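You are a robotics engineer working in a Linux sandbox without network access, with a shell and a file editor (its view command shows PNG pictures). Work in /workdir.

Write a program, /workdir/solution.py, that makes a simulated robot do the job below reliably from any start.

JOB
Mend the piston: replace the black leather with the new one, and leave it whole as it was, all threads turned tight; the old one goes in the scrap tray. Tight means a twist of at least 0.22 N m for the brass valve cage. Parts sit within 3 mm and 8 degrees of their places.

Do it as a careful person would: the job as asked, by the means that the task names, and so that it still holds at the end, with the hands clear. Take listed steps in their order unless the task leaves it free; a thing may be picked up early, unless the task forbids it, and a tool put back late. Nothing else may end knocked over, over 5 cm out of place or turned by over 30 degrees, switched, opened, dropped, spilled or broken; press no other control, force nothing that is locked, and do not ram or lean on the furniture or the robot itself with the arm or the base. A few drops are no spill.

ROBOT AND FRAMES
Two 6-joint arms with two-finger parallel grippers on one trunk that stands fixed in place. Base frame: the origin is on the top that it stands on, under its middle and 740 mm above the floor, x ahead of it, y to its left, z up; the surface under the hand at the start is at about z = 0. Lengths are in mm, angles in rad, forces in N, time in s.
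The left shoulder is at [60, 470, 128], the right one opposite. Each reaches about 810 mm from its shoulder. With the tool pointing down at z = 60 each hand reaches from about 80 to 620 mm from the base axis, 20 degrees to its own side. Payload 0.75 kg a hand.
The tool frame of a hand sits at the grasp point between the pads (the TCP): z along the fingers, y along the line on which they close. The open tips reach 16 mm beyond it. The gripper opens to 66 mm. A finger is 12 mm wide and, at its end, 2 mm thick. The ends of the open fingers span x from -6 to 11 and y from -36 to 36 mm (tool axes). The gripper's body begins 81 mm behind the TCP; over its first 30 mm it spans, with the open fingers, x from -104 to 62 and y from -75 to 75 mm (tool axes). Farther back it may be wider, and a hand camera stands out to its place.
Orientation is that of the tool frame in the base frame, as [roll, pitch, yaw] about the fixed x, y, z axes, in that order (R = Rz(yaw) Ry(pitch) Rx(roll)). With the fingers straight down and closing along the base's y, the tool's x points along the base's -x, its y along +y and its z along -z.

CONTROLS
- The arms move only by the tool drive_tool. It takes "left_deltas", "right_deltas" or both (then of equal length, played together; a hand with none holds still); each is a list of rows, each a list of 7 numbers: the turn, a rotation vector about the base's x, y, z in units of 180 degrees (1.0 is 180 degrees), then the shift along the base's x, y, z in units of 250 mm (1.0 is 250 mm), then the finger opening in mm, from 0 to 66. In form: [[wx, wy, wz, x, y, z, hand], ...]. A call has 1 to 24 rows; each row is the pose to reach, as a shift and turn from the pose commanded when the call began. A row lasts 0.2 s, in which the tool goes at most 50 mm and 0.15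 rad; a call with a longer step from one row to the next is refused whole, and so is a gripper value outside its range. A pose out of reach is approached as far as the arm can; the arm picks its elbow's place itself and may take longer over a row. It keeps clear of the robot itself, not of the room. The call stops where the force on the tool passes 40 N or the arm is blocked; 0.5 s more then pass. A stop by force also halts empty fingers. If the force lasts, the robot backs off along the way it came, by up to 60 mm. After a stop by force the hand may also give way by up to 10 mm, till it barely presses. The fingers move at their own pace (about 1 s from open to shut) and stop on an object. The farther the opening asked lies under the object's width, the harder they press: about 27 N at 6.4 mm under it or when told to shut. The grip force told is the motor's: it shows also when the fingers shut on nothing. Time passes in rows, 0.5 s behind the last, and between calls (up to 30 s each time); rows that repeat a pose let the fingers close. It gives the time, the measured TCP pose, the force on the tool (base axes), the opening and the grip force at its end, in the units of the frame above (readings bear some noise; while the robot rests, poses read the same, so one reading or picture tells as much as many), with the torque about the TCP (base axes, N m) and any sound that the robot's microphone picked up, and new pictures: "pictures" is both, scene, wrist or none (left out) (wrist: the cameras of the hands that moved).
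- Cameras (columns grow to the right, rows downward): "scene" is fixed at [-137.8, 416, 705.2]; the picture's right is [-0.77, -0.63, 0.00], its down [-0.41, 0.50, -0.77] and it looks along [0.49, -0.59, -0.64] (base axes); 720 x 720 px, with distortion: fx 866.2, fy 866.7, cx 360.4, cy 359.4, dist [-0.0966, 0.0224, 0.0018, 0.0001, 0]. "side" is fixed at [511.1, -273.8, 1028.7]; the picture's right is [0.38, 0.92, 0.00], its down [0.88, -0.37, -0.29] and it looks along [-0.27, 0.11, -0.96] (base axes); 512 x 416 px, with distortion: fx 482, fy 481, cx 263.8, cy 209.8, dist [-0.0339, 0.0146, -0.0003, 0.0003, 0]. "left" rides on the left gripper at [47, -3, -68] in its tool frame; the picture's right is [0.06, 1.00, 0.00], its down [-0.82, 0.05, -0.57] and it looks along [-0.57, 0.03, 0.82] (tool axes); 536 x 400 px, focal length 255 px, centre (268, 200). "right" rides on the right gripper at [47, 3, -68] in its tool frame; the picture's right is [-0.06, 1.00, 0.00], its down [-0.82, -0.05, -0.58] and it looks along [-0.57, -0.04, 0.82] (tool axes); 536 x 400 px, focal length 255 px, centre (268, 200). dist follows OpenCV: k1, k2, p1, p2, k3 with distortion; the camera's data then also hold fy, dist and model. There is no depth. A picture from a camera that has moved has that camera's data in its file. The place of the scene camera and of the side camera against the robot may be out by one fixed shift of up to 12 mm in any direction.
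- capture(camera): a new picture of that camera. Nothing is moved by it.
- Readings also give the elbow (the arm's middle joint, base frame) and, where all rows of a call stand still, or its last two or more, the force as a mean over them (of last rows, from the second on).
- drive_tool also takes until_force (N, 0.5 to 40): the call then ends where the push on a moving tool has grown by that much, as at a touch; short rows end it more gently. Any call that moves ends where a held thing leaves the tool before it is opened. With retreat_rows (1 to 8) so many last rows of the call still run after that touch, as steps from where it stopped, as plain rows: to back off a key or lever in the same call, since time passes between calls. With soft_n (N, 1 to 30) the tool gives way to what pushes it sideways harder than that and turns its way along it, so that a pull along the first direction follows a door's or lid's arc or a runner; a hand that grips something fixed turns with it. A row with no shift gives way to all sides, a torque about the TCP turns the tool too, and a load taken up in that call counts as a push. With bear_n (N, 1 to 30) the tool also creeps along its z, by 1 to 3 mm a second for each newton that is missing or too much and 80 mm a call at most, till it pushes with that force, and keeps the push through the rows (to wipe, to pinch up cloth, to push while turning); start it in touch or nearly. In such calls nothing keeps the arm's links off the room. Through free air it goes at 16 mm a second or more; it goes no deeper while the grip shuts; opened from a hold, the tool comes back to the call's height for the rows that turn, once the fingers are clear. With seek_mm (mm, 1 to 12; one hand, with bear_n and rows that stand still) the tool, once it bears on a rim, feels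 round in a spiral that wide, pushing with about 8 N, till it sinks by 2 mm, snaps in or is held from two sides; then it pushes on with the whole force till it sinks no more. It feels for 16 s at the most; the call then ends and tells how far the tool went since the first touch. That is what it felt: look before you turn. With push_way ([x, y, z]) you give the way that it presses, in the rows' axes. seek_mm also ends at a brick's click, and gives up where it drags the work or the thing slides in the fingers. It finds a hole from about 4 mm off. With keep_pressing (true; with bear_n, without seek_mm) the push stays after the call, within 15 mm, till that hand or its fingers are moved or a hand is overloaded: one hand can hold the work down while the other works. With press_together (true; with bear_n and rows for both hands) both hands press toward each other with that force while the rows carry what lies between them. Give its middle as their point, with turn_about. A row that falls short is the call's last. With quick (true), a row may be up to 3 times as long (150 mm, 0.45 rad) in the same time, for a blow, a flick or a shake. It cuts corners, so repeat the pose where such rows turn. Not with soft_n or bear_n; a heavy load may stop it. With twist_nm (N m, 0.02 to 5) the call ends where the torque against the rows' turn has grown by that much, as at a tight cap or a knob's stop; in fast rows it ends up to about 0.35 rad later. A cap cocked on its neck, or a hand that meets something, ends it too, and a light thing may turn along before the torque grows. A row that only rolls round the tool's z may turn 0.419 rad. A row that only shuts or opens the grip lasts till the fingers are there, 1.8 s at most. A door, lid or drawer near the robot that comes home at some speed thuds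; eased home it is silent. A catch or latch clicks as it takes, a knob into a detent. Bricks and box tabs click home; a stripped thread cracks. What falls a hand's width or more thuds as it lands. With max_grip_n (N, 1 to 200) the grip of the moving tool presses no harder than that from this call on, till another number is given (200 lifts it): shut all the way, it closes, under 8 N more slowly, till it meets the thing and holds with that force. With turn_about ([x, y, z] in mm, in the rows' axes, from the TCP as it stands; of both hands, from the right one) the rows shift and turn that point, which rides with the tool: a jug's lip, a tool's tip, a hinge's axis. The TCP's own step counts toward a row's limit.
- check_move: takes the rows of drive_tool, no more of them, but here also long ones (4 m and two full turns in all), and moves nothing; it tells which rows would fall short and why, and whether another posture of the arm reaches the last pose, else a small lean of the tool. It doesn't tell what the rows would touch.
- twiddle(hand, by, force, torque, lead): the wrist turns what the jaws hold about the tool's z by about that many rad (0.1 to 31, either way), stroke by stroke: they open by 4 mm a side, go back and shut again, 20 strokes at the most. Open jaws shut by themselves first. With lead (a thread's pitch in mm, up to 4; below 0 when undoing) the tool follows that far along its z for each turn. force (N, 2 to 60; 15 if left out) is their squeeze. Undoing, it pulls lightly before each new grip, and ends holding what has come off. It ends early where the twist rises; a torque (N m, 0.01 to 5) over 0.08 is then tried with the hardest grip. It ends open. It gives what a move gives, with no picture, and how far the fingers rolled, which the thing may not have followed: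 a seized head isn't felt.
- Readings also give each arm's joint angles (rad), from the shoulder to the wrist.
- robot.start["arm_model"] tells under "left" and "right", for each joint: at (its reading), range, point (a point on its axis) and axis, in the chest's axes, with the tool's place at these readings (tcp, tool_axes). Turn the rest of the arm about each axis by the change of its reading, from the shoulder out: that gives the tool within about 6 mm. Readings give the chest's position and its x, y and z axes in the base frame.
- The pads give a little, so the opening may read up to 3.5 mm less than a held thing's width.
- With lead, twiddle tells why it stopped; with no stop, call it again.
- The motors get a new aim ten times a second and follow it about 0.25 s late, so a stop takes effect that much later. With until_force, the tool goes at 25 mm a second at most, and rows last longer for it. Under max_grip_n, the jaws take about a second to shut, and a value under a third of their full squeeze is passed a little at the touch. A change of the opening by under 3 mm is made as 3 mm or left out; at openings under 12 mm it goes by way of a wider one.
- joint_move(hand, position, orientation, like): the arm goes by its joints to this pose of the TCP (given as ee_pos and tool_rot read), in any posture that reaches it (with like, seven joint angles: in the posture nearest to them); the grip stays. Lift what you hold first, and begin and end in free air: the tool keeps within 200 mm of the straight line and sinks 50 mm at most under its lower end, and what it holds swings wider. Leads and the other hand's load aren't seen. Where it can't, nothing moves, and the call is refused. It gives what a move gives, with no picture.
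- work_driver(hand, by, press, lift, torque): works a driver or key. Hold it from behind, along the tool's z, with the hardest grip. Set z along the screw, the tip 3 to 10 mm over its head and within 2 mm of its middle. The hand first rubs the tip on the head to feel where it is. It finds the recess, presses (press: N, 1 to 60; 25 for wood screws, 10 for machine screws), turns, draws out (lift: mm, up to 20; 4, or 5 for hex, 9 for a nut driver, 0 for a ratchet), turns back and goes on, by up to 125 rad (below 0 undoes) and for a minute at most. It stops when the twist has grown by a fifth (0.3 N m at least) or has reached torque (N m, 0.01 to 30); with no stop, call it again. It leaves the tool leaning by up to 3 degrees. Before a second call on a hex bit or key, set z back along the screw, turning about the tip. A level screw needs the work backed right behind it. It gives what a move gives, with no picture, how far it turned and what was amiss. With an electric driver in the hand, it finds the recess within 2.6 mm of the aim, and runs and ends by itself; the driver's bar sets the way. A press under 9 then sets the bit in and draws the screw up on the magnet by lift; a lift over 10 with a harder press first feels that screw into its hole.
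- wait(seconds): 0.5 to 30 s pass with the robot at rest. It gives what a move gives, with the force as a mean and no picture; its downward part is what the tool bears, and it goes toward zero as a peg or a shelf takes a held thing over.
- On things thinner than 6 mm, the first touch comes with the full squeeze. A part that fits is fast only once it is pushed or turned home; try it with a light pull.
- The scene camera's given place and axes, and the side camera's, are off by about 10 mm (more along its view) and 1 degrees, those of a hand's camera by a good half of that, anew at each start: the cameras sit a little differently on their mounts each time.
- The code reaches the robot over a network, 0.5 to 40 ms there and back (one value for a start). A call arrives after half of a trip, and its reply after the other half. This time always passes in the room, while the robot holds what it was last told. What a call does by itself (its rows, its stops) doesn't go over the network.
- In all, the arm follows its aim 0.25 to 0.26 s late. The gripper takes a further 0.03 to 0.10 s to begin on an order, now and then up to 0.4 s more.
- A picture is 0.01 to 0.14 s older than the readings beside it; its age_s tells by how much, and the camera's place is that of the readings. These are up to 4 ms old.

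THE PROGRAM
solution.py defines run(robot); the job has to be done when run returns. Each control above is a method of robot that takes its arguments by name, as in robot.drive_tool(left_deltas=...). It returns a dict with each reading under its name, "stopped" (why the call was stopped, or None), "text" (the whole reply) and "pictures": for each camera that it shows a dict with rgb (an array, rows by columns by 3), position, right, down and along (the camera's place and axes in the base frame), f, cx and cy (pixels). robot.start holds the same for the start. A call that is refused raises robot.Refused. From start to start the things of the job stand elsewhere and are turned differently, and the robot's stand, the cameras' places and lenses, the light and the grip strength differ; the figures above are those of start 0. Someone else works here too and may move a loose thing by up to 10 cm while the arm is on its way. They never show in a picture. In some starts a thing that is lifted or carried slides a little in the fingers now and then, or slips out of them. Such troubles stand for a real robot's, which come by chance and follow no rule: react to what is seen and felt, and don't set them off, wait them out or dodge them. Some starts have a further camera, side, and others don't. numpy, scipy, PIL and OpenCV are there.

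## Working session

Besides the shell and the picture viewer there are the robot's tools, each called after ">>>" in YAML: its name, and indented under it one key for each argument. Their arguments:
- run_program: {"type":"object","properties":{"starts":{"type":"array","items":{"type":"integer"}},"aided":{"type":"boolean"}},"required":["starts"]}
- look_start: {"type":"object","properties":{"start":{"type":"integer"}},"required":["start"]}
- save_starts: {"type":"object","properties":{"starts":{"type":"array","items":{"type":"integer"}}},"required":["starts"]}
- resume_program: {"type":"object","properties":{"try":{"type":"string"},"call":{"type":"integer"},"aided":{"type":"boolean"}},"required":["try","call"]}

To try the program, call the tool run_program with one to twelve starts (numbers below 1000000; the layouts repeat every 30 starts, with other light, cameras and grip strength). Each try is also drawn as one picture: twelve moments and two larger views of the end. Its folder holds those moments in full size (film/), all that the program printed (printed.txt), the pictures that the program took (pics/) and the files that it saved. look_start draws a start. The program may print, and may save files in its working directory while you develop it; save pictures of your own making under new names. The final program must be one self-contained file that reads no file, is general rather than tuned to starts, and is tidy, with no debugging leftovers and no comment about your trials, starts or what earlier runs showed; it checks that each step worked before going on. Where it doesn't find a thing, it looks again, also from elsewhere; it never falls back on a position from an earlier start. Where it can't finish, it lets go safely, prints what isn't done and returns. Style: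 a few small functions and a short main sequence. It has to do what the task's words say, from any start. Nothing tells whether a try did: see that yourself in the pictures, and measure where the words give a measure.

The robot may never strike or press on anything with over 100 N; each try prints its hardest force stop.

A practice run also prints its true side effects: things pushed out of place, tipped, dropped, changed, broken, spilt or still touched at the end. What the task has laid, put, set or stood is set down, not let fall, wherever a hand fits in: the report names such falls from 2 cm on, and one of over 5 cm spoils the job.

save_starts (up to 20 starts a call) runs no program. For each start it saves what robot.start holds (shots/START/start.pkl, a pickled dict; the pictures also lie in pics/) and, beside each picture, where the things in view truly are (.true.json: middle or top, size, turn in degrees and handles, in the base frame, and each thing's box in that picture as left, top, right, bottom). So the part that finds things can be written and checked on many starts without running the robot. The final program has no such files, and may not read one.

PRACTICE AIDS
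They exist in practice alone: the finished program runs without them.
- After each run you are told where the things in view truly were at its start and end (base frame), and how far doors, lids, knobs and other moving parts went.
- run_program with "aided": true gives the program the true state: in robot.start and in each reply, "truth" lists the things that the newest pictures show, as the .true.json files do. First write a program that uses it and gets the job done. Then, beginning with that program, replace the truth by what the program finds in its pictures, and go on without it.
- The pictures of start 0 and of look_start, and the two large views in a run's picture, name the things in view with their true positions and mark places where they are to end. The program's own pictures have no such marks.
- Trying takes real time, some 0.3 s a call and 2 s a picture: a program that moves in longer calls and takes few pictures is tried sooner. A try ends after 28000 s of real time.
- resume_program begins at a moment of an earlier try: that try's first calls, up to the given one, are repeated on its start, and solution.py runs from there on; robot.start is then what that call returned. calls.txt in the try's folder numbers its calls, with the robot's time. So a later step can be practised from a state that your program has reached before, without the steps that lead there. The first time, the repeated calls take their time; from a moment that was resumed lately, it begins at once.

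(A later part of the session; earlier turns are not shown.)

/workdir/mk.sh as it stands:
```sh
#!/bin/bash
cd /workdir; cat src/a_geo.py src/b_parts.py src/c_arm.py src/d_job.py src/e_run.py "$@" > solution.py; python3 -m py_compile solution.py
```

>>> resume_program:
  try: "025_start7"
  call: 201
  aided: true

```text
start 7: the program ran to its end; ended at 541 s after 69 calls; force stops 0; side effects: none; picture: runs/030_start7/film.png
truly, at the start (base frame, mm): piston body middle [345.0, -170.0, 61.0], turned -90.0 degrees; new leather middle [230.0, -282.0, 9.0], turned -48.0 degrees; brass spacer ring middle [345.0, -170.0, 55.0], turned -90.0 degrees; new leather middle [345.0, -170.0, 77.0], turned -90.0 degrees; brass poppet middle [345.0, -170.0, 109.0], turned -90.0 degrees; brass valve cage middle [345.0, -170.0, 116.0], turned -90.0 degrees; black leather middle [345.0, -170.0, 47.0], turned -90.0 degrees; scrap tray top [318.0, 138.0, 4.0], turned 3.0 degrees; piston leaflet middle [531.0, -459.0, 133.0], turned -82.0 degrees; scrap tray middle [318.0, 138.0, 15.0], turned -87.0 degrees
truly, at the end (base frame, mm): piston body middle [345.0, -170.0, 61.0], turned -89.0 degrees; new leather middle [230.0, -282.0, 9.0], turned -48.0 degrees; brass spacer ring middle [345.0, -170.0, 55.0], turned -91.0 degrees; new leather middle [345.0, -169.0, 77.0], turned -90.0 degrees; brass poppet middle [345.0, -170.0, 109.0], turned -89.0 degrees; brass valve cage middle [181.0, -165.0, 45.0], turned -20.0 degrees; black leather middle [345.0, -171.0, 47.0], turned -89.0 degrees; scrap tray top [318.0, 138.0, 4.0], turned 3.0 degrees; scrap tray middle [318.0, 138.0, 15.0], turned -87.0 degrees
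held False ['black leather', 'spacer ring', 'upper leather', 'valve cage'] [ 351.6 -171.8  190.1] tilt[2.6 3.1] inv yaw 11 [ 353.6 -171.5  194.1] tilt[1.8 3.2] inv yaw 11 [('piston body', [350.0, -166.0, 64.0], 10), ('brass poppet', [357.0, -160.0, 111.0], 10), ('brass valve cage', [358.0, -159.0, 126.0], 10)]
recover valve cage call 201 t=422
  [1/v0] see_top<see_piston<is_on_stem m=0.72 [ 354.7 -173.    80.8] tilt[9.  8.7] yaw -23 off [ 14.6  12.2 151.1] 5.5s
straighten  call 205 t=428
  [2/v1] see_top<see_piston<is_on_stem m=0.72 [ 347.2 -178.8   79. ] tilt[0.7 2.2] yaw -25 off [ -0.3  -1.3 149.9] 0.2s
  trim see_piston<is_on_stem m=0.66 [ 348.8 -181.5   -1.1] tilt[-0.2  2.1] yaw -3 -> [ 348.3 -174.5   -1.3] skew [ 1.5 -1.4  0. ]
  [3/v1] see_on_stem<is_on_stem<recover m=0.71 [ 347.  -174.7   78.8] tilt[0.8 0.1] yaw -25 h=80.1 0.4s
[('piston body', [345.0, -170.0, 61.0], 0), ('brass poppet', [345.0, -170.0, 109.0], 0), ('brass valve cage', [345.0, -170.0, 124.0], 0)] ['black leather', 'spacer ring', 'upper leather', 'valve cage']
remove valve cage call 218 t=453
  [4/v2] see_top<see_piston<unscrew m=0.74 [ 346.8 -175.2   78.5] tilt[ 0.8 -0.2] yaw 34 off [  0.   -0.9 149.6] 0.2s
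  trim see_piston<unscrew m=0.70 [ 347.2 -174.9   -1.2] tilt[ 0.3 -0.2] yaw -3 -> [ 348.2 -175.7   -1.2] skew [ 1.2 -1.4  0. ]
  [5/v3] see_on_stem<grip_cage<unscrew m=0.71 [ 347.4 -175.4   78.6] tilt[ 0.6 -0. ] yaw -85 h=79.7 0.4s
  roll 3.14 got 3.14 drift [-2.  -1.1  0.1] T -0.07 w 30.8
  [6/v4] see_on_stem<grip_cage<unscrew m=0.72 [ 347.3 -175.    78.5] tilt[ 0.6 -0. ] yaw -26 h=79.7 0.4s
  roll 3.14 got 3.13 drift [-1.9 -0.9 -0.3] T -0.03 w 30.8
  [7/v5] see_on_stem<grip_cage<unscrew m=0.70 [ 347.7 -175.2   78.4] tilt[ 0.7 -0. ] yaw -27 h=79.5 0.4s
  -> roomiest [ 185.  -170.    89.5] tilt[-0. -0.] inv yaw 67 crowding 0
  [8/v6] see_held<park<remove m=0.70 [ 185.6 -168.2   25.4] tilt[ 0.1 -0.6] yaw 68 held [ 0.5  0.3 89.5] tilt[0.1 0.1] inv yaw 0 oval 0.000 0.2s
  contact set_down<park z=88.0 goal z=79.0
  -> set down [ 186.3 -168.6   -1.5] tilt[-0.1 -0.6] yaw 67 over ground -1.5
  [9/v7] spot<park<remove m=0.74 [ 186.2 -170.4   -1.8] tilt[-0.1  0.6] yaw 8 stances [0.74, 0.5, 0] 0.8s
[('piston body', [345.0, -170.0, 61.0], 0), ('brass poppet', [345.0, -170.0, 109.0], 0), ('brass valve cage', [181.0, -165.0, 45.0], 0)]
```

```bash
cd /workdir && sed -i 's/^MODES=.*/MODES={28:topple,2:topple}/' dev/x1.py && ./mk.sh dev/dbg.py dev/x1.py && tail -3 solution.py
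```

```text
    except Exception: print(traceback.format_exc())
    finally: dump(); _print(open('log.txt').read()[-150:])
MODES={28:topple,2:topple}
```

>>> run_program:
  starts: [7,20,29,12,14,15,16,17,21,23,2,28]
  aided: true

```text
start 7: the program ran to its end; ended at 947 s after 635 calls; force stops 0; side effects: none; picture: runs/031_start7/film.png
truly, at the start (base frame, mm): piston body middle [345.0, -170.0, 61.0], turned -90.0 degrees; new leather middle [230.0, -282.0, 9.0], turned -48.0 degrees; brass spacer ring middle [345.0, -170.0, 55.0], turned -90.0 degrees; new leather middle [345.0, -170.0, 77.0], turned -90.0 degrees; brass poppet middle [345.0, -170.0, 109.0], turned -90.0 degrees; brass valve cage middle [345.0, -170.0, 116.0], turned -90.0 degrees; black leather middle [345.0, -170.0, 47.0], turned -90.0 degrees; scrap tray top [318.0, 138.0, 4.0], turned 3.0 degrees; piston leaflet middle [531.0, -459.0, 133.0], turned -82.0 degrees; scrap tray middle [318.0, 138.0, 15.0], turned -87.0 degrees
truly, at the end (base frame, mm): piston body middle [345.0, -170.0, 61.0], turned -93.0 degrees; new leather middle [344.0, -170.0, 47.0], turned -73.0 degrees; brass spacer ring middle [345.0, -170.0, 55.0], turned -103.0 degrees; new leather middle [345.0, -170.0, 77.0], turned -84.0 degrees; brass poppet middle [345.0, -171.0, 109.0], turned -93.0 degrees; brass valve cage middle [345.0, -170.0, 116.0], turned 92.0 degrees; black leather middle [320.0, 138.0, 13.0], turned 51.0 degrees; scrap tray top [318.0, 140.0, 4.0], turned 3.0 degrees; piston leaflet middle [531.0, -459.0, 133.0], turned -82.0 degrees; scrap tray middle [318.0, 140.0, 15.0], turned -87.0 degrees
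n_tray<scrap<run m=0.85 [320.4 137.4  -4.8] tilt[-0.2 -0.1] yaw -86  0.8s
The piston is mended and tight, and the black leather is in the scrap tray.

start 20: the program ran to its end; ended at 967 s after 641 calls; force stops 0; side effects: none; picture: runs/031_start20/film.png
truly, at the start (base frame, mm): piston body middle [245.0, -170.0, 61.0], turned -90.0 degrees; new leather middle [211.0, -376.0, 9.0], turned -48.0 degrees; brass spacer ring middle [245.0, -170.0, 55.0], turned -90.0 degrees; new leather middle [245.0, -170.0, 77.0], turned -90.0 degrees; brass poppet middle [245.0, -170.0, 109.0], turned -90.0 degrees; brass valve cage middle [245.0, -170.0, 116.0], turned -90.0 degrees; black leather middle [245.0, -170.0, 47.0], turned -90.0 degrees; scrap tray top [456.0, 147.0, 4.0], turned -18.0 degrees; piston leaflet middle [410.0, -546.0, 133.0], turned -78.0 degrees; scrap tray middle [456.0, 147.0, 15.0], turned -108.0 degrees
truly, at the end (base frame, mm): piston body middle [245.0, -170.0, 61.0], turned -93.0 degrees; new leather middle [245.0, -169.0, 47.0], turned -63.0 degrees; brass spacer ring middle [245.0, -169.0, 55.0], turned -94.0 degrees; new leather middle [245.0, -169.0, 77.0], turned -95.0 degrees; brass poppet middle [245.0, -169.0, 109.0], turned -101.0 degrees; brass valve cage middle [245.0, -170.0, 116.0], turned -112.0 degrees; black leather middle [457.0, 145.0, 13.0], turned 22.0 degrees; scrap tray top [456.0, 147.0, 4.0], turned -18.0 degrees; piston leaflet middle [410.0, -546.0, 133.0], turned -78.0 degrees; scrap tray middle [456.0, 147.0, 15.0], turned -108.0 degrees
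_tray<scrap<run m=0.87 [459.4 145.   -7.3] tilt[-0.2 -0.1] yaw -107  0.7s
The piston is mended and tight, and the black leather is in the scrap tray.

start 29: the program ran to its end; ended at 996 s after 651 calls; force stops 0; side effects: none; picture: runs/031_start29/film.png
truly, at the start (base frame, mm): piston body middle [295.0, -120.0, 61.0], turned -90.0 degrees; new leather middle [205.0, -347.0, 9.0], turned -54.0 degrees; brass spacer ring middle [295.0, -120.0, 55.0], turned -90.0 degrees; new leather middle [295.0, -120.0, 77.0], turned -90.0 degrees; brass poppet middle [295.0, -120.0, 109.0], turned -90.0 degrees; brass valve cage middle [295.0, -120.0, 116.0], turned -90.0 degrees; black leather middle [295.0, -120.0, 47.0], turned -90.0 degrees; scrap tray top [297.0, 80.0, 4.0], turned -33.0 degrees; scrap tray middle [297.0, 80.0, 15.0], turned -123.0 degrees; piston leaflet middle [490.0, -392.0, 133.0], turned -91.0 degrees
truly, at the end (base frame, mm): piston body middle [295.0, -120.0, 61.0], turned -93.0 degrees; new leather middle [294.0, -120.0, 47.0], turned -80.0 degrees; brass spacer ring middle [295.0, -121.0, 55.0], turned -92.0 degrees; new leather middle [294.0, -120.0, 77.0], turned -78.0 degrees; brass poppet middle [294.0, -120.0, 109.0], turned -93.0 degrees; brass valve cage middle [295.0, -120.0, 116.0], turned -131.0 degrees; black leather middle [290.0, 83.0, 13.0], turned 42.0 degrees; scrap tray top [297.0, 80.0, 4.0], turned -33.0 degrees; piston leaflet middle [490.0, -392.0, 133.0], turned -91.0 degrees; scrap tray middle [297.0, 80.0, 15.0], turned -123.0 degrees
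_tray<scrap<run m=0.90 [296.2  91.8 -10. ] tilt[ 0.4 -1.1] yaw -122  0.7s
The piston is mended and tight, and the black leather is in the scrap tray.

start 12: the program ran to its end; ended at 981 s after 657 calls; force stops 0; side effects: none; picture: runs/031_start12/film.png
truly, at the start (base frame, mm): piston body middle [295.0, -170.0, 61.0], turned -90.0 degrees; new leather middle [159.0, -136.0, 9.0], turned -168.0 degrees; brass spacer ring middle [295.0, -170.0, 55.0], turned -90.0 degrees; new leather middle [295.0, -170.0, 77.0], turned -90.0 degrees; brass poppet middle [295.0, -170.0, 109.0], turned -90.0 degrees; brass valve cage middle [295.0, -170.0, 116.0], turned -90.0 degrees; black leather middle [295.0, -170.0, 47.0], turned -90.0 degrees; scrap tray top [453.0, 180.0, 4.0], turned 8.0 degrees; piston leaflet middle [453.0, -508.0, 133.0], turned -100.0 degrees; scrap tray middle [453.0, 180.0, 15.0], turned -82.0 degrees
truly, at the end (base frame, mm): piston body middle [295.0, -170.0, 61.0], turned -93.0 degrees; new leather middle [295.0, -170.0, 47.0], turned 101.0 degrees; brass spacer ring middle [295.0, -170.0, 55.0], turned -90.0 degrees; new leather middle [294.0, -169.0, 77.0], turned -88.0 degrees; brass poppet middle [295.0, -169.0, 109.0], turned -92.0 degrees; brass valve cage middle [295.0, -170.0, 116.0], turned 79.0 degrees; black leather middle [453.0, 178.0, 13.0], turned 52.0 degrees; scrap tray top [453.0, 180.0, 4.0], turned 8.0 degrees; piston leaflet middle [453.0, -508.0, 133.0], turned -100.0 degrees; scrap tray middle [453.0, 180.0, 15.0], turned -82.0 degrees
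n_tray<scrap<run m=0.83 [451.  179.3  -7.4] tilt[-1.4  0.5] yaw -81  0.7s
The piston is mended and tight, and the black leather is in the scrap tray.

start 14: the program ran to its end; ended at 946 s after 643 calls; force stops 0; side effects: none; picture: runs/031_start14/film.png
truly, at the start (base frame, mm): piston body middle [345.0, -170.0, 61.0], turned -90.0 degrees; new leather middle [268.0, -276.0, 9.0], turned -164.0 degrees; brass spacer ring middle [345.0, -170.0, 55.0], turned -90.0 degrees; new leather middle [345.0, -170.0, 77.0], turned -90.0 degrees; brass poppet middle [345.0, -170.0, 109.0], turned -90.0 degrees; brass valve cage middle [345.0, -170.0, 116.0], turned -90.0 degrees; black leather middle [345.0, -170.0, 47.0], turned -90.0 degrees; scrap tray top [491.0, 98.0, 4.0], turned -28.0 degrees; piston leaflet middle [589.0, -472.0, 133.0], turned -93.0 degrees
truly, at the end (base frame, mm): piston body middle [345.0, -170.0, 61.0], turned -93.0 degrees; new leather middle [345.0, -170.0, 47.0], turned -134.0 degrees; brass spacer ring middle [345.0, -170.0, 55.0], turned -100.0 degrees; new leather middle [344.0, -170.0, 77.0], turned -98.0 degrees; brass poppet middle [344.0, -170.0, 109.0], turned -92.0 degrees; brass valve cage middle [345.0, -170.0, 116.0], turned 97.0 degrees; black leather middle [492.0, 98.0, 13.0], turned 24.0 degrees; scrap tray top [491.0, 97.0, 4.0], turned -28.0 degrees; piston leaflet middle [589.0, -472.0, 133.0], turned -93.0 degrees
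in_tray<scrap<run m=0.86 [491.9 103.5  -0.2] tilt[0.3 0.6] yaw -117  0.8s
The piston is mended and tight, and the black leather is in the scrap tray.

start 15: the program ran to its end; ended at 989 s after 663 calls; force stops 0; side effects: none; picture: runs/031_start15/film.png
truly, at the start (base frame, mm): piston body middle [345.0, -70.0, 61.0], turned -90.0 degrees; new leather middle [229.0, -88.0, 9.0], turned -111.0 degrees; brass spacer ring middle [345.0, -70.0, 55.0], turned -90.0 degrees; new leather middle [345.0, -70.0, 77.0], turned -90.0 degrees; brass poppet middle [345.0, -70.0, 109.0], turned -90.0 degrees; brass valve cage middle [345.0, -70.0, 116.0], turned -90.0 degrees; black leather middle [345.0, -70.0, 47.0], turned -90.0 degrees; scrap tray top [518.0, 280.0, 4.0], turned 9.0 degrees; piston leaflet middle [557.0, -225.0, 133.0], turned -101.0 degrees; scrap tray middle [518.0, 280.0, 15.0], turned -81.0 degrees
truly, at the end (base frame, mm): piston body middle [345.0, -70.0, 61.0], turned -93.0 degrees; new leather middle [344.0, -70.0, 47.0], turned 175.0 degrees; brass spacer ring middle [345.0, -70.0, 55.0], turned -87.0 degrees; new leather middle [345.0, -70.0, 77.0], turned -89.0 degrees; brass poppet middle [345.0, -70.0, 109.0], turned -92.0 degrees; brass valve cage middle [345.0, -70.0, 116.0], turned 86.0 degrees; black leather middle [512.0, 275.0, 13.0], turned 57.0 degrees; scrap tray top [516.0, 284.0, 4.0], turned 8.0 degrees; piston leaflet middle [557.0, -225.0, 133.0], turned -101.0 degrees; scrap tray middle [516.0, 284.0, 15.0], turned -82.0 degrees
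n_tray<scrap<run m=0.76 [502.3 272.1   0.9] tilt[ 2.7 -0.1] yaw -90  0.7s
The piston is mended and tight, and the black leather is in the scrap tray.

start 16: the program ran to its end; ended at 1006 s after 692 calls; force stops 0; side effects: none; picture: runs/031_start16/film.png
truly, at the start (base frame, mm): piston body middle [345.0, -120.0, 61.0], turned -90.0 degrees; new leather middle [214.0, -221.0, 9.0], turned -137.0 degrees; brass spacer ring middle [345.0, -120.0, 55.0], turned -90.0 degrees; new leather middle [345.0, -120.0, 77.0], turned -90.0 degrees; brass poppet middle [345.0, -120.0, 109.0], turned -90.0 degrees; brass valve cage middle [345.0, -120.0, 116.0], turned -90.0 degrees; black leather middle [345.0, -120.0, 47.0], turned -90.0 degrees; scrap tray top [370.0, 125.0, 4.0], turned -40.0 degrees; scrap tray middle [370.0, 125.0, 15.0], turned -130.0 degrees; piston leaflet middle [574.0, -241.0, 133.0], turned -78.0 degrees
truly, at the end (base frame, mm): piston body middle [345.0, -120.0, 61.0], turned -93.0 degrees; new leather middle [344.0, -120.0, 47.0], turned 126.0 degrees; brass spacer ring middle [344.0, -120.0, 55.0], turned -90.0 degrees; new leather middle [345.0, -119.0, 77.0], turned -92.0 degrees; brass poppet middle [345.0, -120.0, 109.0], turned -92.0 degrees; brass valve cage middle [345.0, -120.0, 116.0], turned 21.0 degrees; black leather middle [359.0, 150.0, 13.0], turned 25.0 degrees; scrap tray top [371.0, 128.0, 4.0], turned -40.0 degrees; piston leaflet middle [574.0, -241.0, 133.0], turned -78.0 degrees; scrap tray middle [371.0, 128.0, 15.0], turned -130.0 degrees
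in_tray<scrap<run m=0.86 [372.2 131.   -4.5] tilt[ 1.7 -1.3] yaw 50  0.7s
The piston is mended and tight, and the black leather is in the scrap tray.

start 17: the program ran to its end; ended at 945 s after 625 calls; force stops 0; side effects: none; picture: runs/031_start17/film.png
truly, at the start (base frame, mm): piston body middle [295.0, -120.0, 61.0], turned -90.0 degrees; new leather middle [183.0, -126.0, 9.0], turned 102.0 degrees; brass spacer ring middle [295.0, -120.0, 55.0], turned -90.0 degrees; new leather middle [295.0, -120.0, 77.0], turned -90.0 degrees; brass poppet middle [295.0, -120.0, 109.0], turned -90.0 degrees; brass valve cage middle [295.0, -120.0, 116.0], turned -90.0 degrees; black leather middle [295.0, -120.0, 47.0], turned -90.0 degrees; scrap tray top [298.0, 78.0, 4.0], turned 3.0 degrees; piston leaflet middle [489.0, -310.0, 133.0], turned -90.0 degrees; scrap tray middle [298.0, 78.0, 15.0], turned -87.0 degrees
truly, at the end (base frame, mm): piston body middle [295.0, -120.0, 61.0], turned -92.0 degrees; new leather middle [295.0, -121.0, 47.0], turned 30.0 degrees; brass spacer ring middle [295.0, -120.0, 55.0], turned -100.0 degrees; new leather middle [294.0, -119.0, 77.0], turned -90.0 degrees; brass poppet middle [295.0, -120.0, 109.0], turned -92.0 degrees; brass valve cage middle [295.0, -120.0, 116.0], turned 60.0 degrees; black leather middle [302.0, 70.0, 13.0], turned 77.0 degrees; scrap tray top [299.0, 76.0, 4.0], turned 3.0 degrees; piston leaflet middle [489.0, -310.0, 133.0], turned -90.0 degrees; scrap tray middle [299.0, 76.0, 15.0], turned -87.0 degrees
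n_tray<scrap<run m=0.84 [303.4  66.9  -6.8] tilt[-1.5 -0.5] yaw -89  0.7s
The piston is mended and tight, and the black leather is in the scrap tray.

start 21: the program ran to its end; ended at 972 s after 628 calls; force stops 0; side effects: none; picture: runs/031_start21/film.png
truly, at the start (base frame, mm): piston body middle [295.0, -120.0, 61.0], turned -90.0 degrees; new leather middle [205.0, -279.0, 9.0], turned -55.0 degrees; brass spacer ring middle [295.0, -120.0, 55.0], turned -90.0 degrees; new leather middle [295.0, -120.0, 77.0], turned -90.0 degrees; brass poppet middle [295.0, -120.0, 109.0], turned -90.0 degrees; brass valve cage middle [295.0, -120.0, 116.0], turned -90.0 degrees; black leather middle [295.0, -120.0, 47.0], turned -90.0 degrees; scrap tray top [346.0, 104.0, 4.0], turned -35.0 degrees; scrap tray middle [346.0, 104.0, 15.0], turned -125.0 degrees; piston leaflet middle [526.0, -355.0, 133.0], turned -83.0 degrees
truly, at the end (base frame, mm): piston body middle [295.0, -120.0, 61.0], turned -92.0 degrees; new leather middle [295.0, -121.0, 47.0], turned -84.0 degrees; brass spacer ring middle [295.0, -120.0, 55.0], turned -99.0 degrees; new leather middle [296.0, -120.0, 77.0], turned -85.0 degrees; brass poppet middle [295.0, -120.0, 109.0], turned -92.0 degrees; brass valve cage middle [295.0, -120.0, 116.0], turned 88.0 degrees; black leather middle [350.0, 104.0, 13.0], turned -84.0 degrees; scrap tray top [346.0, 104.0, 4.0], turned -35.0 degrees; piston leaflet middle [526.0, -355.0, 133.0], turned -83.0 degrees; scrap tray middle [346.0, 104.0, 15.0], turned -125.0 degrees
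_tray<scrap<run m=0.89 [352.8 107.9  -4.3] tilt[-0.1 -0.6] yaw -124  0.7s
The piston is mended and tight, and the black leather is in the scrap tray.

start 23: the program ran to its end; ended at 1031 s after 676 calls; force stops 0; side effects: none; picture: runs/031_start23/film.png
truly, at the start (base frame, mm): piston body middle [295.0, -120.0, 61.0], turned -90.0 degrees; new leather middle [220.0, -213.0, 9.0], turned 144.0 degrees; brass spacer ring middle [295.0, -120.0, 55.0], turned -90.0 degrees; new leather middle [295.0, -120.0, 77.0], turned -90.0 degrees; brass poppet middle [295.0, -120.0, 109.0], turned -90.0 degrees; brass valve cage middle [295.0, -120.0, 116.0], turned -90.0 degrees; black leather middle [295.0, -120.0, 47.0], turned -90.0 degrees; scrap tray top [478.0, 80.0, 4.0], turned -36.0 degrees; scrap tray middle [478.0, 80.0, 15.0], turned -126.0 degrees; piston leaflet middle [485.0, -416.0, 133.0], turned -109.0 degrees
truly, at the end (base frame, mm): piston body middle [295.0, -120.0, 61.0], turned -93.0 degrees; new leather middle [295.0, -121.0, 47.0], turned 106.0 degrees; brass spacer ring middle [295.0, -120.0, 55.0], turned -97.0 degrees; new leather middle [294.0, -120.0, 77.0], turned -99.0 degrees; brass poppet middle [295.0, -120.0, 109.0], turned -93.0 degrees; brass valve cage middle [295.0, -120.0, 116.0], turned 50.0 degrees; black leather middle [484.0, 81.0, 13.0], turned 10.0 degrees; scrap tray top [478.0, 80.0, 4.0], turned -36.0 degrees; piston leaflet middle [485.0, -416.0, 133.0], turned -109.0 degrees
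_tray<scrap<run m=0.90 [485.9  78.3  -2.5] tilt[-0.8 -0.5] yaw -123  0.8s
The piston is mended and tight, and the black leather is in the scrap tray.

start 2: the program ran to its end; ended at 354 s after 171 calls; force stops 0; side effects: piston cage is still touched; picture: runs/031_start2/film.png
truly, at the start (base frame, mm): piston body middle [295.0, -120.0, 61.0], turned -90.0 degrees; new leather middle [199.0, -260.0, 9.0], turned -61.0 degrees; brass spacer ring middle [295.0, -120.0, 55.0], turned -90.0 degrees; new leather middle [295.0, -120.0, 77.0], turned -90.0 degrees; brass poppet middle [295.0, -120.0, 109.0], turned -90.0 degrees; brass valve cage middle [295.0, -120.0, 116.0], turned -90.0 degrees; black leather middle [295.0, -120.0, 47.0], turned -90.0 degrees; scrap tray top [458.0, 167.0, 4.0], turned 14.0 degrees; scrap tray middle [458.0, 167.0, 15.0], turned -76.0 degrees; piston leaflet middle [510.0, -450.0, 133.0], turned -90.0 degrees
truly, at the end (base frame, mm): piston body middle [295.0, -120.0, 61.0], turned -90.0 degrees; new leather middle [199.0, -260.0, 9.0], turned -61.0 degrees; brass spacer ring middle [294.0, -120.0, 55.0], turned -90.0 degrees; new leather middle [295.0, -119.0, 77.0], turned -90.0 degrees; brass poppet middle [294.0, -120.0, 109.0], turned -88.0 degrees; brass valve cage middle [59.0, -112.0, 118.0], turned 137.0 degrees; black leather middle [294.0, -120.0, 47.0], turned -90.0 degrees; scrap tray top [458.0, 167.0, 4.0], turned 14.0 degrees; scrap tray middle [458.0, 167.0, 15.0], turned -76.0 degrees
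ICATE)
cv2.error: OpenCV(4.12.0) /io/opencv/modules/imgproc/src/imgwarp.cpp:1703: error: (-215:Assertion failed) !_map1.empty() in function 'remap'

start 28: the program ran to its end; ended at 1120 s after 384 calls; force stops 0; side effects: none; picture: runs/031_start28/film.png
truly, at the start (base frame, mm): piston body middle [245.0, -170.0, 61.0], turned -90.0 degrees; new leather middle [337.0, -74.0, 9.0], turned -11.0 degrees; brass spacer ring middle [245.0, -170.0, 55.0], turned -90.0 degrees; new leather middle [245.0, -170.0, 77.0], turned -90.0 degrees; brass poppet middle [245.0, -170.0, 109.0], turned -90.0 degrees; brass valve cage middle [245.0, -170.0, 116.0], turned -90.0 degrees; black leather middle [245.0, -170.0, 47.0], turned -90.0 degrees; scrap tray top [379.0, 89.0, 4.0], turned 19.0 degrees; piston leaflet middle [502.0, -356.0, 133.0], turned -89.0 degrees
truly, at the end (base frame, mm): piston body middle [245.0, -170.0, 61.0], turned -88.0 degrees; new leather middle [337.0, -74.0, 9.0], turned -11.0 degrees; brass spacer ring middle [245.0, -170.0, 55.0], turned -88.0 degrees; new leather middle [245.0, -170.0, 77.0], turned -88.0 degrees; brass poppet middle [245.0, -170.0, 109.0], turned -88.0 degrees; brass valve cage middle [107.0, -290.0, 22.0], turned 68.0 degrees; black leather middle [245.0, -170.0, 47.0], turned -88.0 degrees; scrap tray top [379.0, 89.0, 4.0], turned 19.0 degrees; piston leaflet middle [502.0, -356.0, 133.0], turned -89.0 degrees; scrap tray middle [379.0, 89.0, 15.0], turned -71.0 degrees
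ution.py", line 1196, in insist
    raise Trouble(f"every try with the {part.name} failed")
<run_path>.Trouble: every try with the valve cage failed
```

```bash
cd /workdir && cp -r src src_v4 && for s in 7 20 29 12 14 15 16 17 21 23; do echo "== $s"; grep -h "Setback\|STOPPED\|SOUND\|SHORT\|straighten\|twists" runs/031_start$s/log.txt | cut -c1-190; done; echo; sed -n '/KNOCKED/,$p' runs/031_start2/log.txt | cut -c1-200
```

```text
== 7
  twists 100 [0.1, 0.08, 0.1, 0.11, 0.12, 0.21, 0.29, 0.45, 0.5, 0.52, 0.59, 0.29]
== 20
  twists 91 [0.1, 0.11, 0.12, 0.25, 0.12, 0.14, 0.16, 0.06, 0.27, 0.44, 0.58, 0.36]
== 29
  twists 97 [0.09, 0.07, 0.13, 0.06, 0.16, 0.14, 0.12, 0.1, 0.21, 0.51, 0.6, 0.21]
== 12
  SHORT call 311 ['right hand out of reach, approached as far as the arm can: row 8 (row 8: the arm is stretched; short by 6.0 mm and 0.0 rad)'] move<travel<thread_on<mount [428.7 -59.5 191.
Setback: a move fell short.
  twists 87 [0.18, 0.17, 0.14, 0.29, 0.25, 0.33, 0.47, 0.49, 0.24, 0.66, 0.68, 0.52]
== 14
  STOPPED call 202 stopped in row 4 (right hand): the held thing left the tool; the commanded pose is now the measured one move<creep<draw_off<take_off [ 349.2 -170.6   82.6] tilt[0.2 0.2] i
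Setback: stopped in row 4 (right hand): the held thing left the tool; the commanded pose is now the measured one.
  twists 94 [0.08, 0.07, 0.04, 0.08, 0.11, 0.08, 0.17, 0.05, 0.24, 0.56, 0.67, 0.5]
== 15
  twists 83 [0.09, 0.09, 0.06, 0.07, 0.17, 0.14, 0.32, 0.12, 0.26, 0.46, 0.58, 0.33]
== 16
  twists 110 [0.23, 0.29, 0.27, 0.24, 0.36, 0.39, 0.34, 0.37, 0.44, 0.41, 0.55, 0.28]
  SHORT call 617 ['left hand out of reach, approached as far as the arm can: row 14 (row 14: joint 5 at its end (1 is at the shoulder); short by 8.0 mm and 0.017 rad)'] move<settle<travel<ov
Setback: a move fell short.
  SHORT call 625 ['left hand out of reach, approached as far as the arm can: row 14 (row 14: joint 5 at its end (1 is at the shoulder); short by 8.0 mm and 0.017 rad)'] move<settle<travel<ov
Setback: a move fell short.
== 17
  twists 91 [0.15, 0.21, 0.09, 0.06, 0.08, 0.09, 0.12, 0.26, 0.1, 0.45, 0.54, 0.34]
== 21
  twists 83 [0.05, 0.08, 0.06, 0.08, 0.15, 0.49, 0.08, 0.42, 0.46, 0.46, 0.66, 0.11]
== 23
straighten  call 11 t=27
  twists 97 [0.09, 0.08, 0.09, 0.26, 0.46, 0.06, 0.14, 0.25, 0.17, 0.52, 0.58, 0.42]

KNOCKED 149
  [24/v21] spot<find<knock m=0.73 [119.9 -97.3  26. ] tilt[49.8 28.1] UP-0.06 yaw -151 stances [0.48, 0.49, 0.73] 3.2s
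TRUTH [([63.0, -116.0, 22.0], 92)]
  -> roomiest [  42.2 -141.2   25. ] tilt[-32.2 -18.1] UP-0.76 yaw -151 crowding 17
  [25/v22] spot<pick_up<fetch m=0.57 [110.7 -82.2  32.4] tilt[48.6 30.3] UP-0.05 yaw -148 stances [0.26, 0.33, 0.57] 4.6s
  -> roomiest [  34.9 -129.4   32.4] tilt[-31.3 -19.5] UP-0.76 yaw -148 crowding 26
  [26/v23] spot<pick_up<fetch m=0.59 [110.7 -82.   31.4] tilt[48.5 30.3] UP-0.05 yaw -148 stances [0.31, 0.34, 0.59] 4.7s
  -> roomiest [  34.9 -129.2   31.1] tilt[-31.3 -19.5] UP-0.76 yaw -148 crowding 26
  [27/v24] see_held<park<fetch m=0.57 [110.5 -81.6 120.5] tilt[-48.  -30.4] UP0.12 yaw -148 held [68.5  0.  57.3] tilt[45.8 -0. ] UP-0.60 yaw 0 oval 0.000 1.1s
Traceback (most recent call last):
  File "solution.py", line 1373, in run
    try: MODES.get(START,_run)(robot)
         ~~~~~~~~~~~~~~~~~~~~~^^^^^^^
  File "solution.py", line 1369, in topple
    job.insist(lambda p: job.fetch(a,p),a,part); print('FETCHED'); job.park(a,part)
    ~~~~~~~~~~^^^^^^^^^^^^^^^^^^^^^^^^^^^^^^^^^
  File "solution.py", line 1193, in insist
    return step(part)
  File "solution.py", line 1369, in <lambda>
    job.insist(lambda p: job.fetch(a,p),a,part); print('FETCHED'); job.park(a,part)
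                         ~~~~~~~~~^^^^^
  File "solution.py", line 972, in fetch
    self.park(arm, part)
    ~~~~~~~~~^^^^^^^^^^^
  File "solution.py", line 990, in park
    self.see_held(arm, part)
    ~~~~~~~~~~~~~^^^^^^^^^^^
  File "solution.py", line 1258, in w_
    try: r=f(s,*a,**k); return r
           ~^^^^^^^^^^
  File "solution.py", line 808, in see_held
    results += [search(view, [(part.shape, np.diag([1 + .6 * oval, 1 - oval, 1, 1]))], poses,
                ~~~~~~^^^^^^^^^^^^^^^^^^^^^^^^^^^^^^^^^^^^^^^^^^^^^^^^^^^^^^^^^^^^^^^^^^^^^^^
  File "solution.py", line 279, in search
    fits = [fit([view], parts, pose, spread, others) for pose in likely(view, parts, poses, shifts, others, count)]
            ~~~^^^^^^^^^^^^^^^^^^^^^^^^^^^^^^^^^^^^^
  File "solution.py", line 1252, in w_fit
    pose,m=_fit(views,parts,guess,spread,others,**k); FITS.append((pose,m,views[0],parts,others)); return pose,m
           ~~~~^^^^^^^^^^^^^^^^^^^^^^^^^^^^^^^^^^^^^
  File "solution.py", line 257, in fit
    seen = view.at(pixels, view.free) > .9
           ~~~~~~~^^^^^^^^^^^^^^^^^^^
  File "solution.py", line 164, in at
    values = cv2.remap(image, flat, None, cv2.INTER_LINEAR, borderMode=cv2.BORDER_REPLICATE)
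cv2.error: OpenCV(4.12.0) /io/opencv/modules/imgproc/src/imgwarp.cpp:1703: error: (-215:Assertion failed) !_map1.empty() in function 'remap'
```

```bash
cd /workdir && sed -n '/KNOCKED/,$p' runs/031_start28/log.txt | cut -c1-180 | head -60
```

```text
KNOCKED 143
  [24/v21] spot<find<knock m=0.68 [  67.6 -266.3   21.3] tilt[-52.2  23.6] UP-0.01 yaw -24 stances [0.51, 0.58, 0.68] 3.0s
  [25/v22] spot<find<knock m=0.73 [  65.4 -265.1   16.6] tilt[-52.7  22.3] UP-0.06 yaw -23 stances [0.54, 0.58, 0.73] 7.3s
TRUTH [([107.0, -290.0, 22.0], 92)]
  -> roomiest [ 147.7 -299.9   16.2] tilt[ 34.  -14.4] UP-0.76 yaw -23 crowding 18
  [26/v23] spot<pick_up<fetch m=0.45 [  83.7 -285.5   81.4] tilt[-1.8 -0.1] inv yaw 3 stances [0.3, 0.45, 0.39] 4.7s
  [27/v24] spot<find<pick_up m=0.72 [  67.5 -268.5   27. ] tilt[-52.3  23.1] UP-0.08 yaw -24 stances [0.51, 0.57, 0.72] 2.7s
  -> roomiest [ 149.1 -304.5   25. ] tilt[ 33.8 -14.9] UP-0.76 yaw -24 crowding 8
  [28/v25] spot<pick_up<fetch m=0.48 [  96.1 -290.9   96.1] tilt[ 1.2 -0.1] inv yaw 3 stances [0.34, 0.48, 0.43] 4.2s
  -> roomiest [  90.3 -284.6   18.4] tilt[-19.4  30.7] UP-0.77 yaw 123 crowding 0
  [29/v26] spot<pick_up<fetch m=0.60 [  62.8 -266.1   22.7] tilt[-53.3  20.4] UP-0.09 yaw -21 stances [0.39, 0.36, 0.6] 6.1s
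  -> roomiest [ 146.1 -298.1   19.9] tilt[ 34.5 -13.2] UP-0.76 yaw -21 crowding 21
  [30/v27] spot<pick_up<fetch m=0.50 [  83.4 -285.7   79.7] tilt[ 1.  -0.8] inv yaw 2 stances [0.34, 0.5, 0.45] 4.7s
  -> roomiest [  78.1 -278.2    2.1] tilt[-18.6  30.8] UP-0.78 yaw 122 crowding 0
  [31/v28] spot<pick_up<fetch m=0.33 [  82.5 -278.7   -7.7] tilt[-1.2  1.6] yaw -2 stances [0.33, 0.35, 0.4] 7.1s
  [32/v29] spot<find<pick_up m=0.76 [  66.6 -265.6   13. ] tilt[-52.3  23.2] UP-0.04 yaw -24 stances [0.5, 0.6, 0.76] 3.7s
Setback: the valve cage could not be picked up.
recover valve cage call 180 t=433
  [33/v30] spot<find<recover m=0.68 [  68.2 -267.7   25.4] tilt[-52.3  23. ] UP-0.08 yaw -24 stances [0.54, 0.53, 0.68] 2.7s
  [34/v31] spot<find<recover m=0.70 [  67.7 -266.5   18.7] tilt[ 52.2 -23.2] UP0.09 yaw -24 stances [0.52, 0.59, 0.7] 4.8s
  -> roomiest [ 149.2 -302.8   29.9] tilt[ 33.7 -15. ] UP-0.76 yaw -24 crowding 7
  [35/v32] spot<pick_up<fetch m=0.46 [  84.1 -285.7   81.5] tilt[ 0.8 -0.5] inv yaw 0 stances [0.35, 0.46, 0.41] 4.5s
  -> roomiest [  79.1 -278.6    3.8] tilt[-18.1  31.4] UP-0.77 yaw 120 crowding 0
  [36/v33] spot<pick_up<fetch m=0.33 [  81.2 -274.    -0.4] tilt[-0.3  0.6] yaw 31 stances [0.33, 0.38, 0.41] 7.3s
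  [37/v34] spot<find<pick_up m=0.67 [  67.6 -266.2   20.7] tilt[-52.3  23.5] UP-0.00 yaw -24 stances [0.49, 0.56, 0.67] 3.3s
  [38/v35] spot<find<pick_up m=0.68 [  64.4 -265.    19.4] tilt[-52.5  22.8] UP-0.05 yaw -24 stances [0.54, 0.58, 0.68] 6.9s
  -> roomiest [ 146.4 -300.6   19.9] tilt[ 33.9 -14.7] UP-0.76 yaw -23 crowding 15
  [39/v36] spot<pick_up<fetch m=0.46 [  25.3 -271.3   11.9] tilt[ 55.6 -13.8] UP0.01 yaw -14 stances [0.33, 0.43, 0.46] 4.9s
  -> roomiest [ 107.8 -291.9   20.4] tilt[-0.  0.] inv yaw -14 crowding 4
  [40/v37] spot<pick_up<fetch m=0.37 [  87.1 -274.8   -3.5] tilt[-1.3  1.9] yaw -0 stances [0.37, 0.35, 0.39] 6.8s
  -> roomiest [  85.1 -271.8   86.4] tilt[-1.3  1.9] inv yaw -0 crowding 0
  [41/v38] spot<pick_up<fetch m=0.58 [  65.8 -268.8   21.6] tilt[-53.5  20.3] UP-0.07 yaw -21 stances [0.39, 0.35, 0.58] 3.6s
Setback: the valve cage could not be picked up.
recover valve cage call 212 t=537
  [42/v39] spot<find<recover m=0.74 [  67.7 -268.    23. ] tilt[-52.3  23. ] UP-0.07 yaw -24 stances [0.51, 0.59, 0.74] 2.9s
  -> roomiest [ 149.4 -303.9   21.2] tilt[ 33.8 -14.8] UP-0.76 yaw -24 crowding 11
  [43/v40] spot<pick_up<fetch m=0.45 [  92.4 -287.6   90.4] tilt[1.4 1. ] inv yaw -2 stances [0.31, 0.45, 0.41] 4.6s
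  [44/v41] spot<find<pick_up m=0.78 [  66.7 -267.4   10.9] tilt[-52.3  23.3] UP-0.02 yaw -24 stances [0.54, 0.58, 0.78] 2.4s
  -> roomiest [ 148.4 -303.8   13.2] tilt[ 33.7 -15. ] UP-0.76 yaw -24 crowding 17
  [45/v42] spot<pick_up<fetch m=0.44 [  83.3 -283.8   78.4] tilt[-0.5 -1. ] inv yaw -1 stances [0.31, 0.44, 0.41] 4.8s
  [46/v43] spot<find<pick_up m=0.75 [  67.  -266.7   12.2] tilt[-52.4  23.1] UP-0.03 yaw -24 stances [0.5, 0.58, 0.75] 2.7s
  -> roomiest [ 148.8 -302.7   14.2] tilt[ 33.8 -14.9] UP-0.76 yaw -24 crowding 17
  [47/v44] spot<pick_up<fetch m=0.47 [  90.6 -286.8   92.3] tilt[0.6 1.4] inv yaw -0 stances [0.31, 0.47, 0.42] 4.9s
  -> roomiest [  86.1 -282.3   14.4] tilt[-17.9  33.1] UP-0.75 yaw 120 crowding 0
  [48/v45] spot<pick_up<fetch m=0.37 [  84.2 -273.     0.6] tilt[-1.1  0.2] yaw 48 stances [0.37, 0.36, 0.46] 6.6s
  -> roomiest [  82.4 -272.7   90.6] tilt[-1.1  0.2] inv yaw 168 crowding 0
  [49/v46] spot<pick_up<fetch m=0.65 [  62.1 -267.1   19. ] tilt[-53.4  20.4] UP-0.06 yaw -21 stances [0.39, 0.49, 0.65] 3.4s
Setback: the valve cage could not be picked up.
recover valve cage call 242 t=643
  [50/v47] spot<find<recover m=0.75 [  66.6 -266.3    9.1] tilt[-52.5  23. ] UP-0.01 yaw -24 stances [0.53, 0.61, 0.75] 2.6s
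  -> roomiest [ 148.5 -302.2   12.2] tilt[ 33.8 -14.8] UP-0.76 yaw -24 crowding 19
  [51/v48] spot<pick_up<fetch m=0.44 [  30.  -273.4   18.2] tilt[-55.6  13.7] UP-0.01 yaw -14 stances [0.31, 0.41, 0.44] 4.8s
  [52/v49] spot<find<pick_up m=0.73 [  66.8 -266.7   11.1] tilt[-52.2  23.6] UP-0.02 yaw -24 stances [0.51, 0.59, 0.73] 2.5s
  -> roomiest [ 148.3 -303.4   13.9] tilt[ 33.6 -15.2] UP-0.76 yaw -24 crowding 16
  [53/v50] spot<pick_up<fetch m=0.47 [  86.9 -288.4   84.1] tilt[ 0.2 -1.6] inv yaw 3 stances [0.32, 0.47, 0.43] 4.5s
  -> roomiest [  82.5 -280.     6.5] tilt[-20.   29.7] UP-0.78 yaw 123 crowding 0
  [54/v51] spot<pick_up<fetch m=0.55 [  62.6 -266.2   22.8] tilt[-53.6  19.6] UP-0.08 yaw -20 stances [0.31, 0.36, 0.55] 6.5s
  -> roomiest [ 146.4 -296.8   20.4] tilt[ 34.7 -12.7] UP-0.76 yaw -20 crowding 23
  [55/v52] spot<pick_up<fetch m=0.54 [  83.7 -284.4   80.2] tilt[1.  0.1] inv yaw 1 stances [0.31, 0.54, 0.41] 4.7s
  -> roomiest [  78.5 -278.2    2.4] tilt[-18.2  31.7] UP-0.77 yaw 121 crowding 0
```

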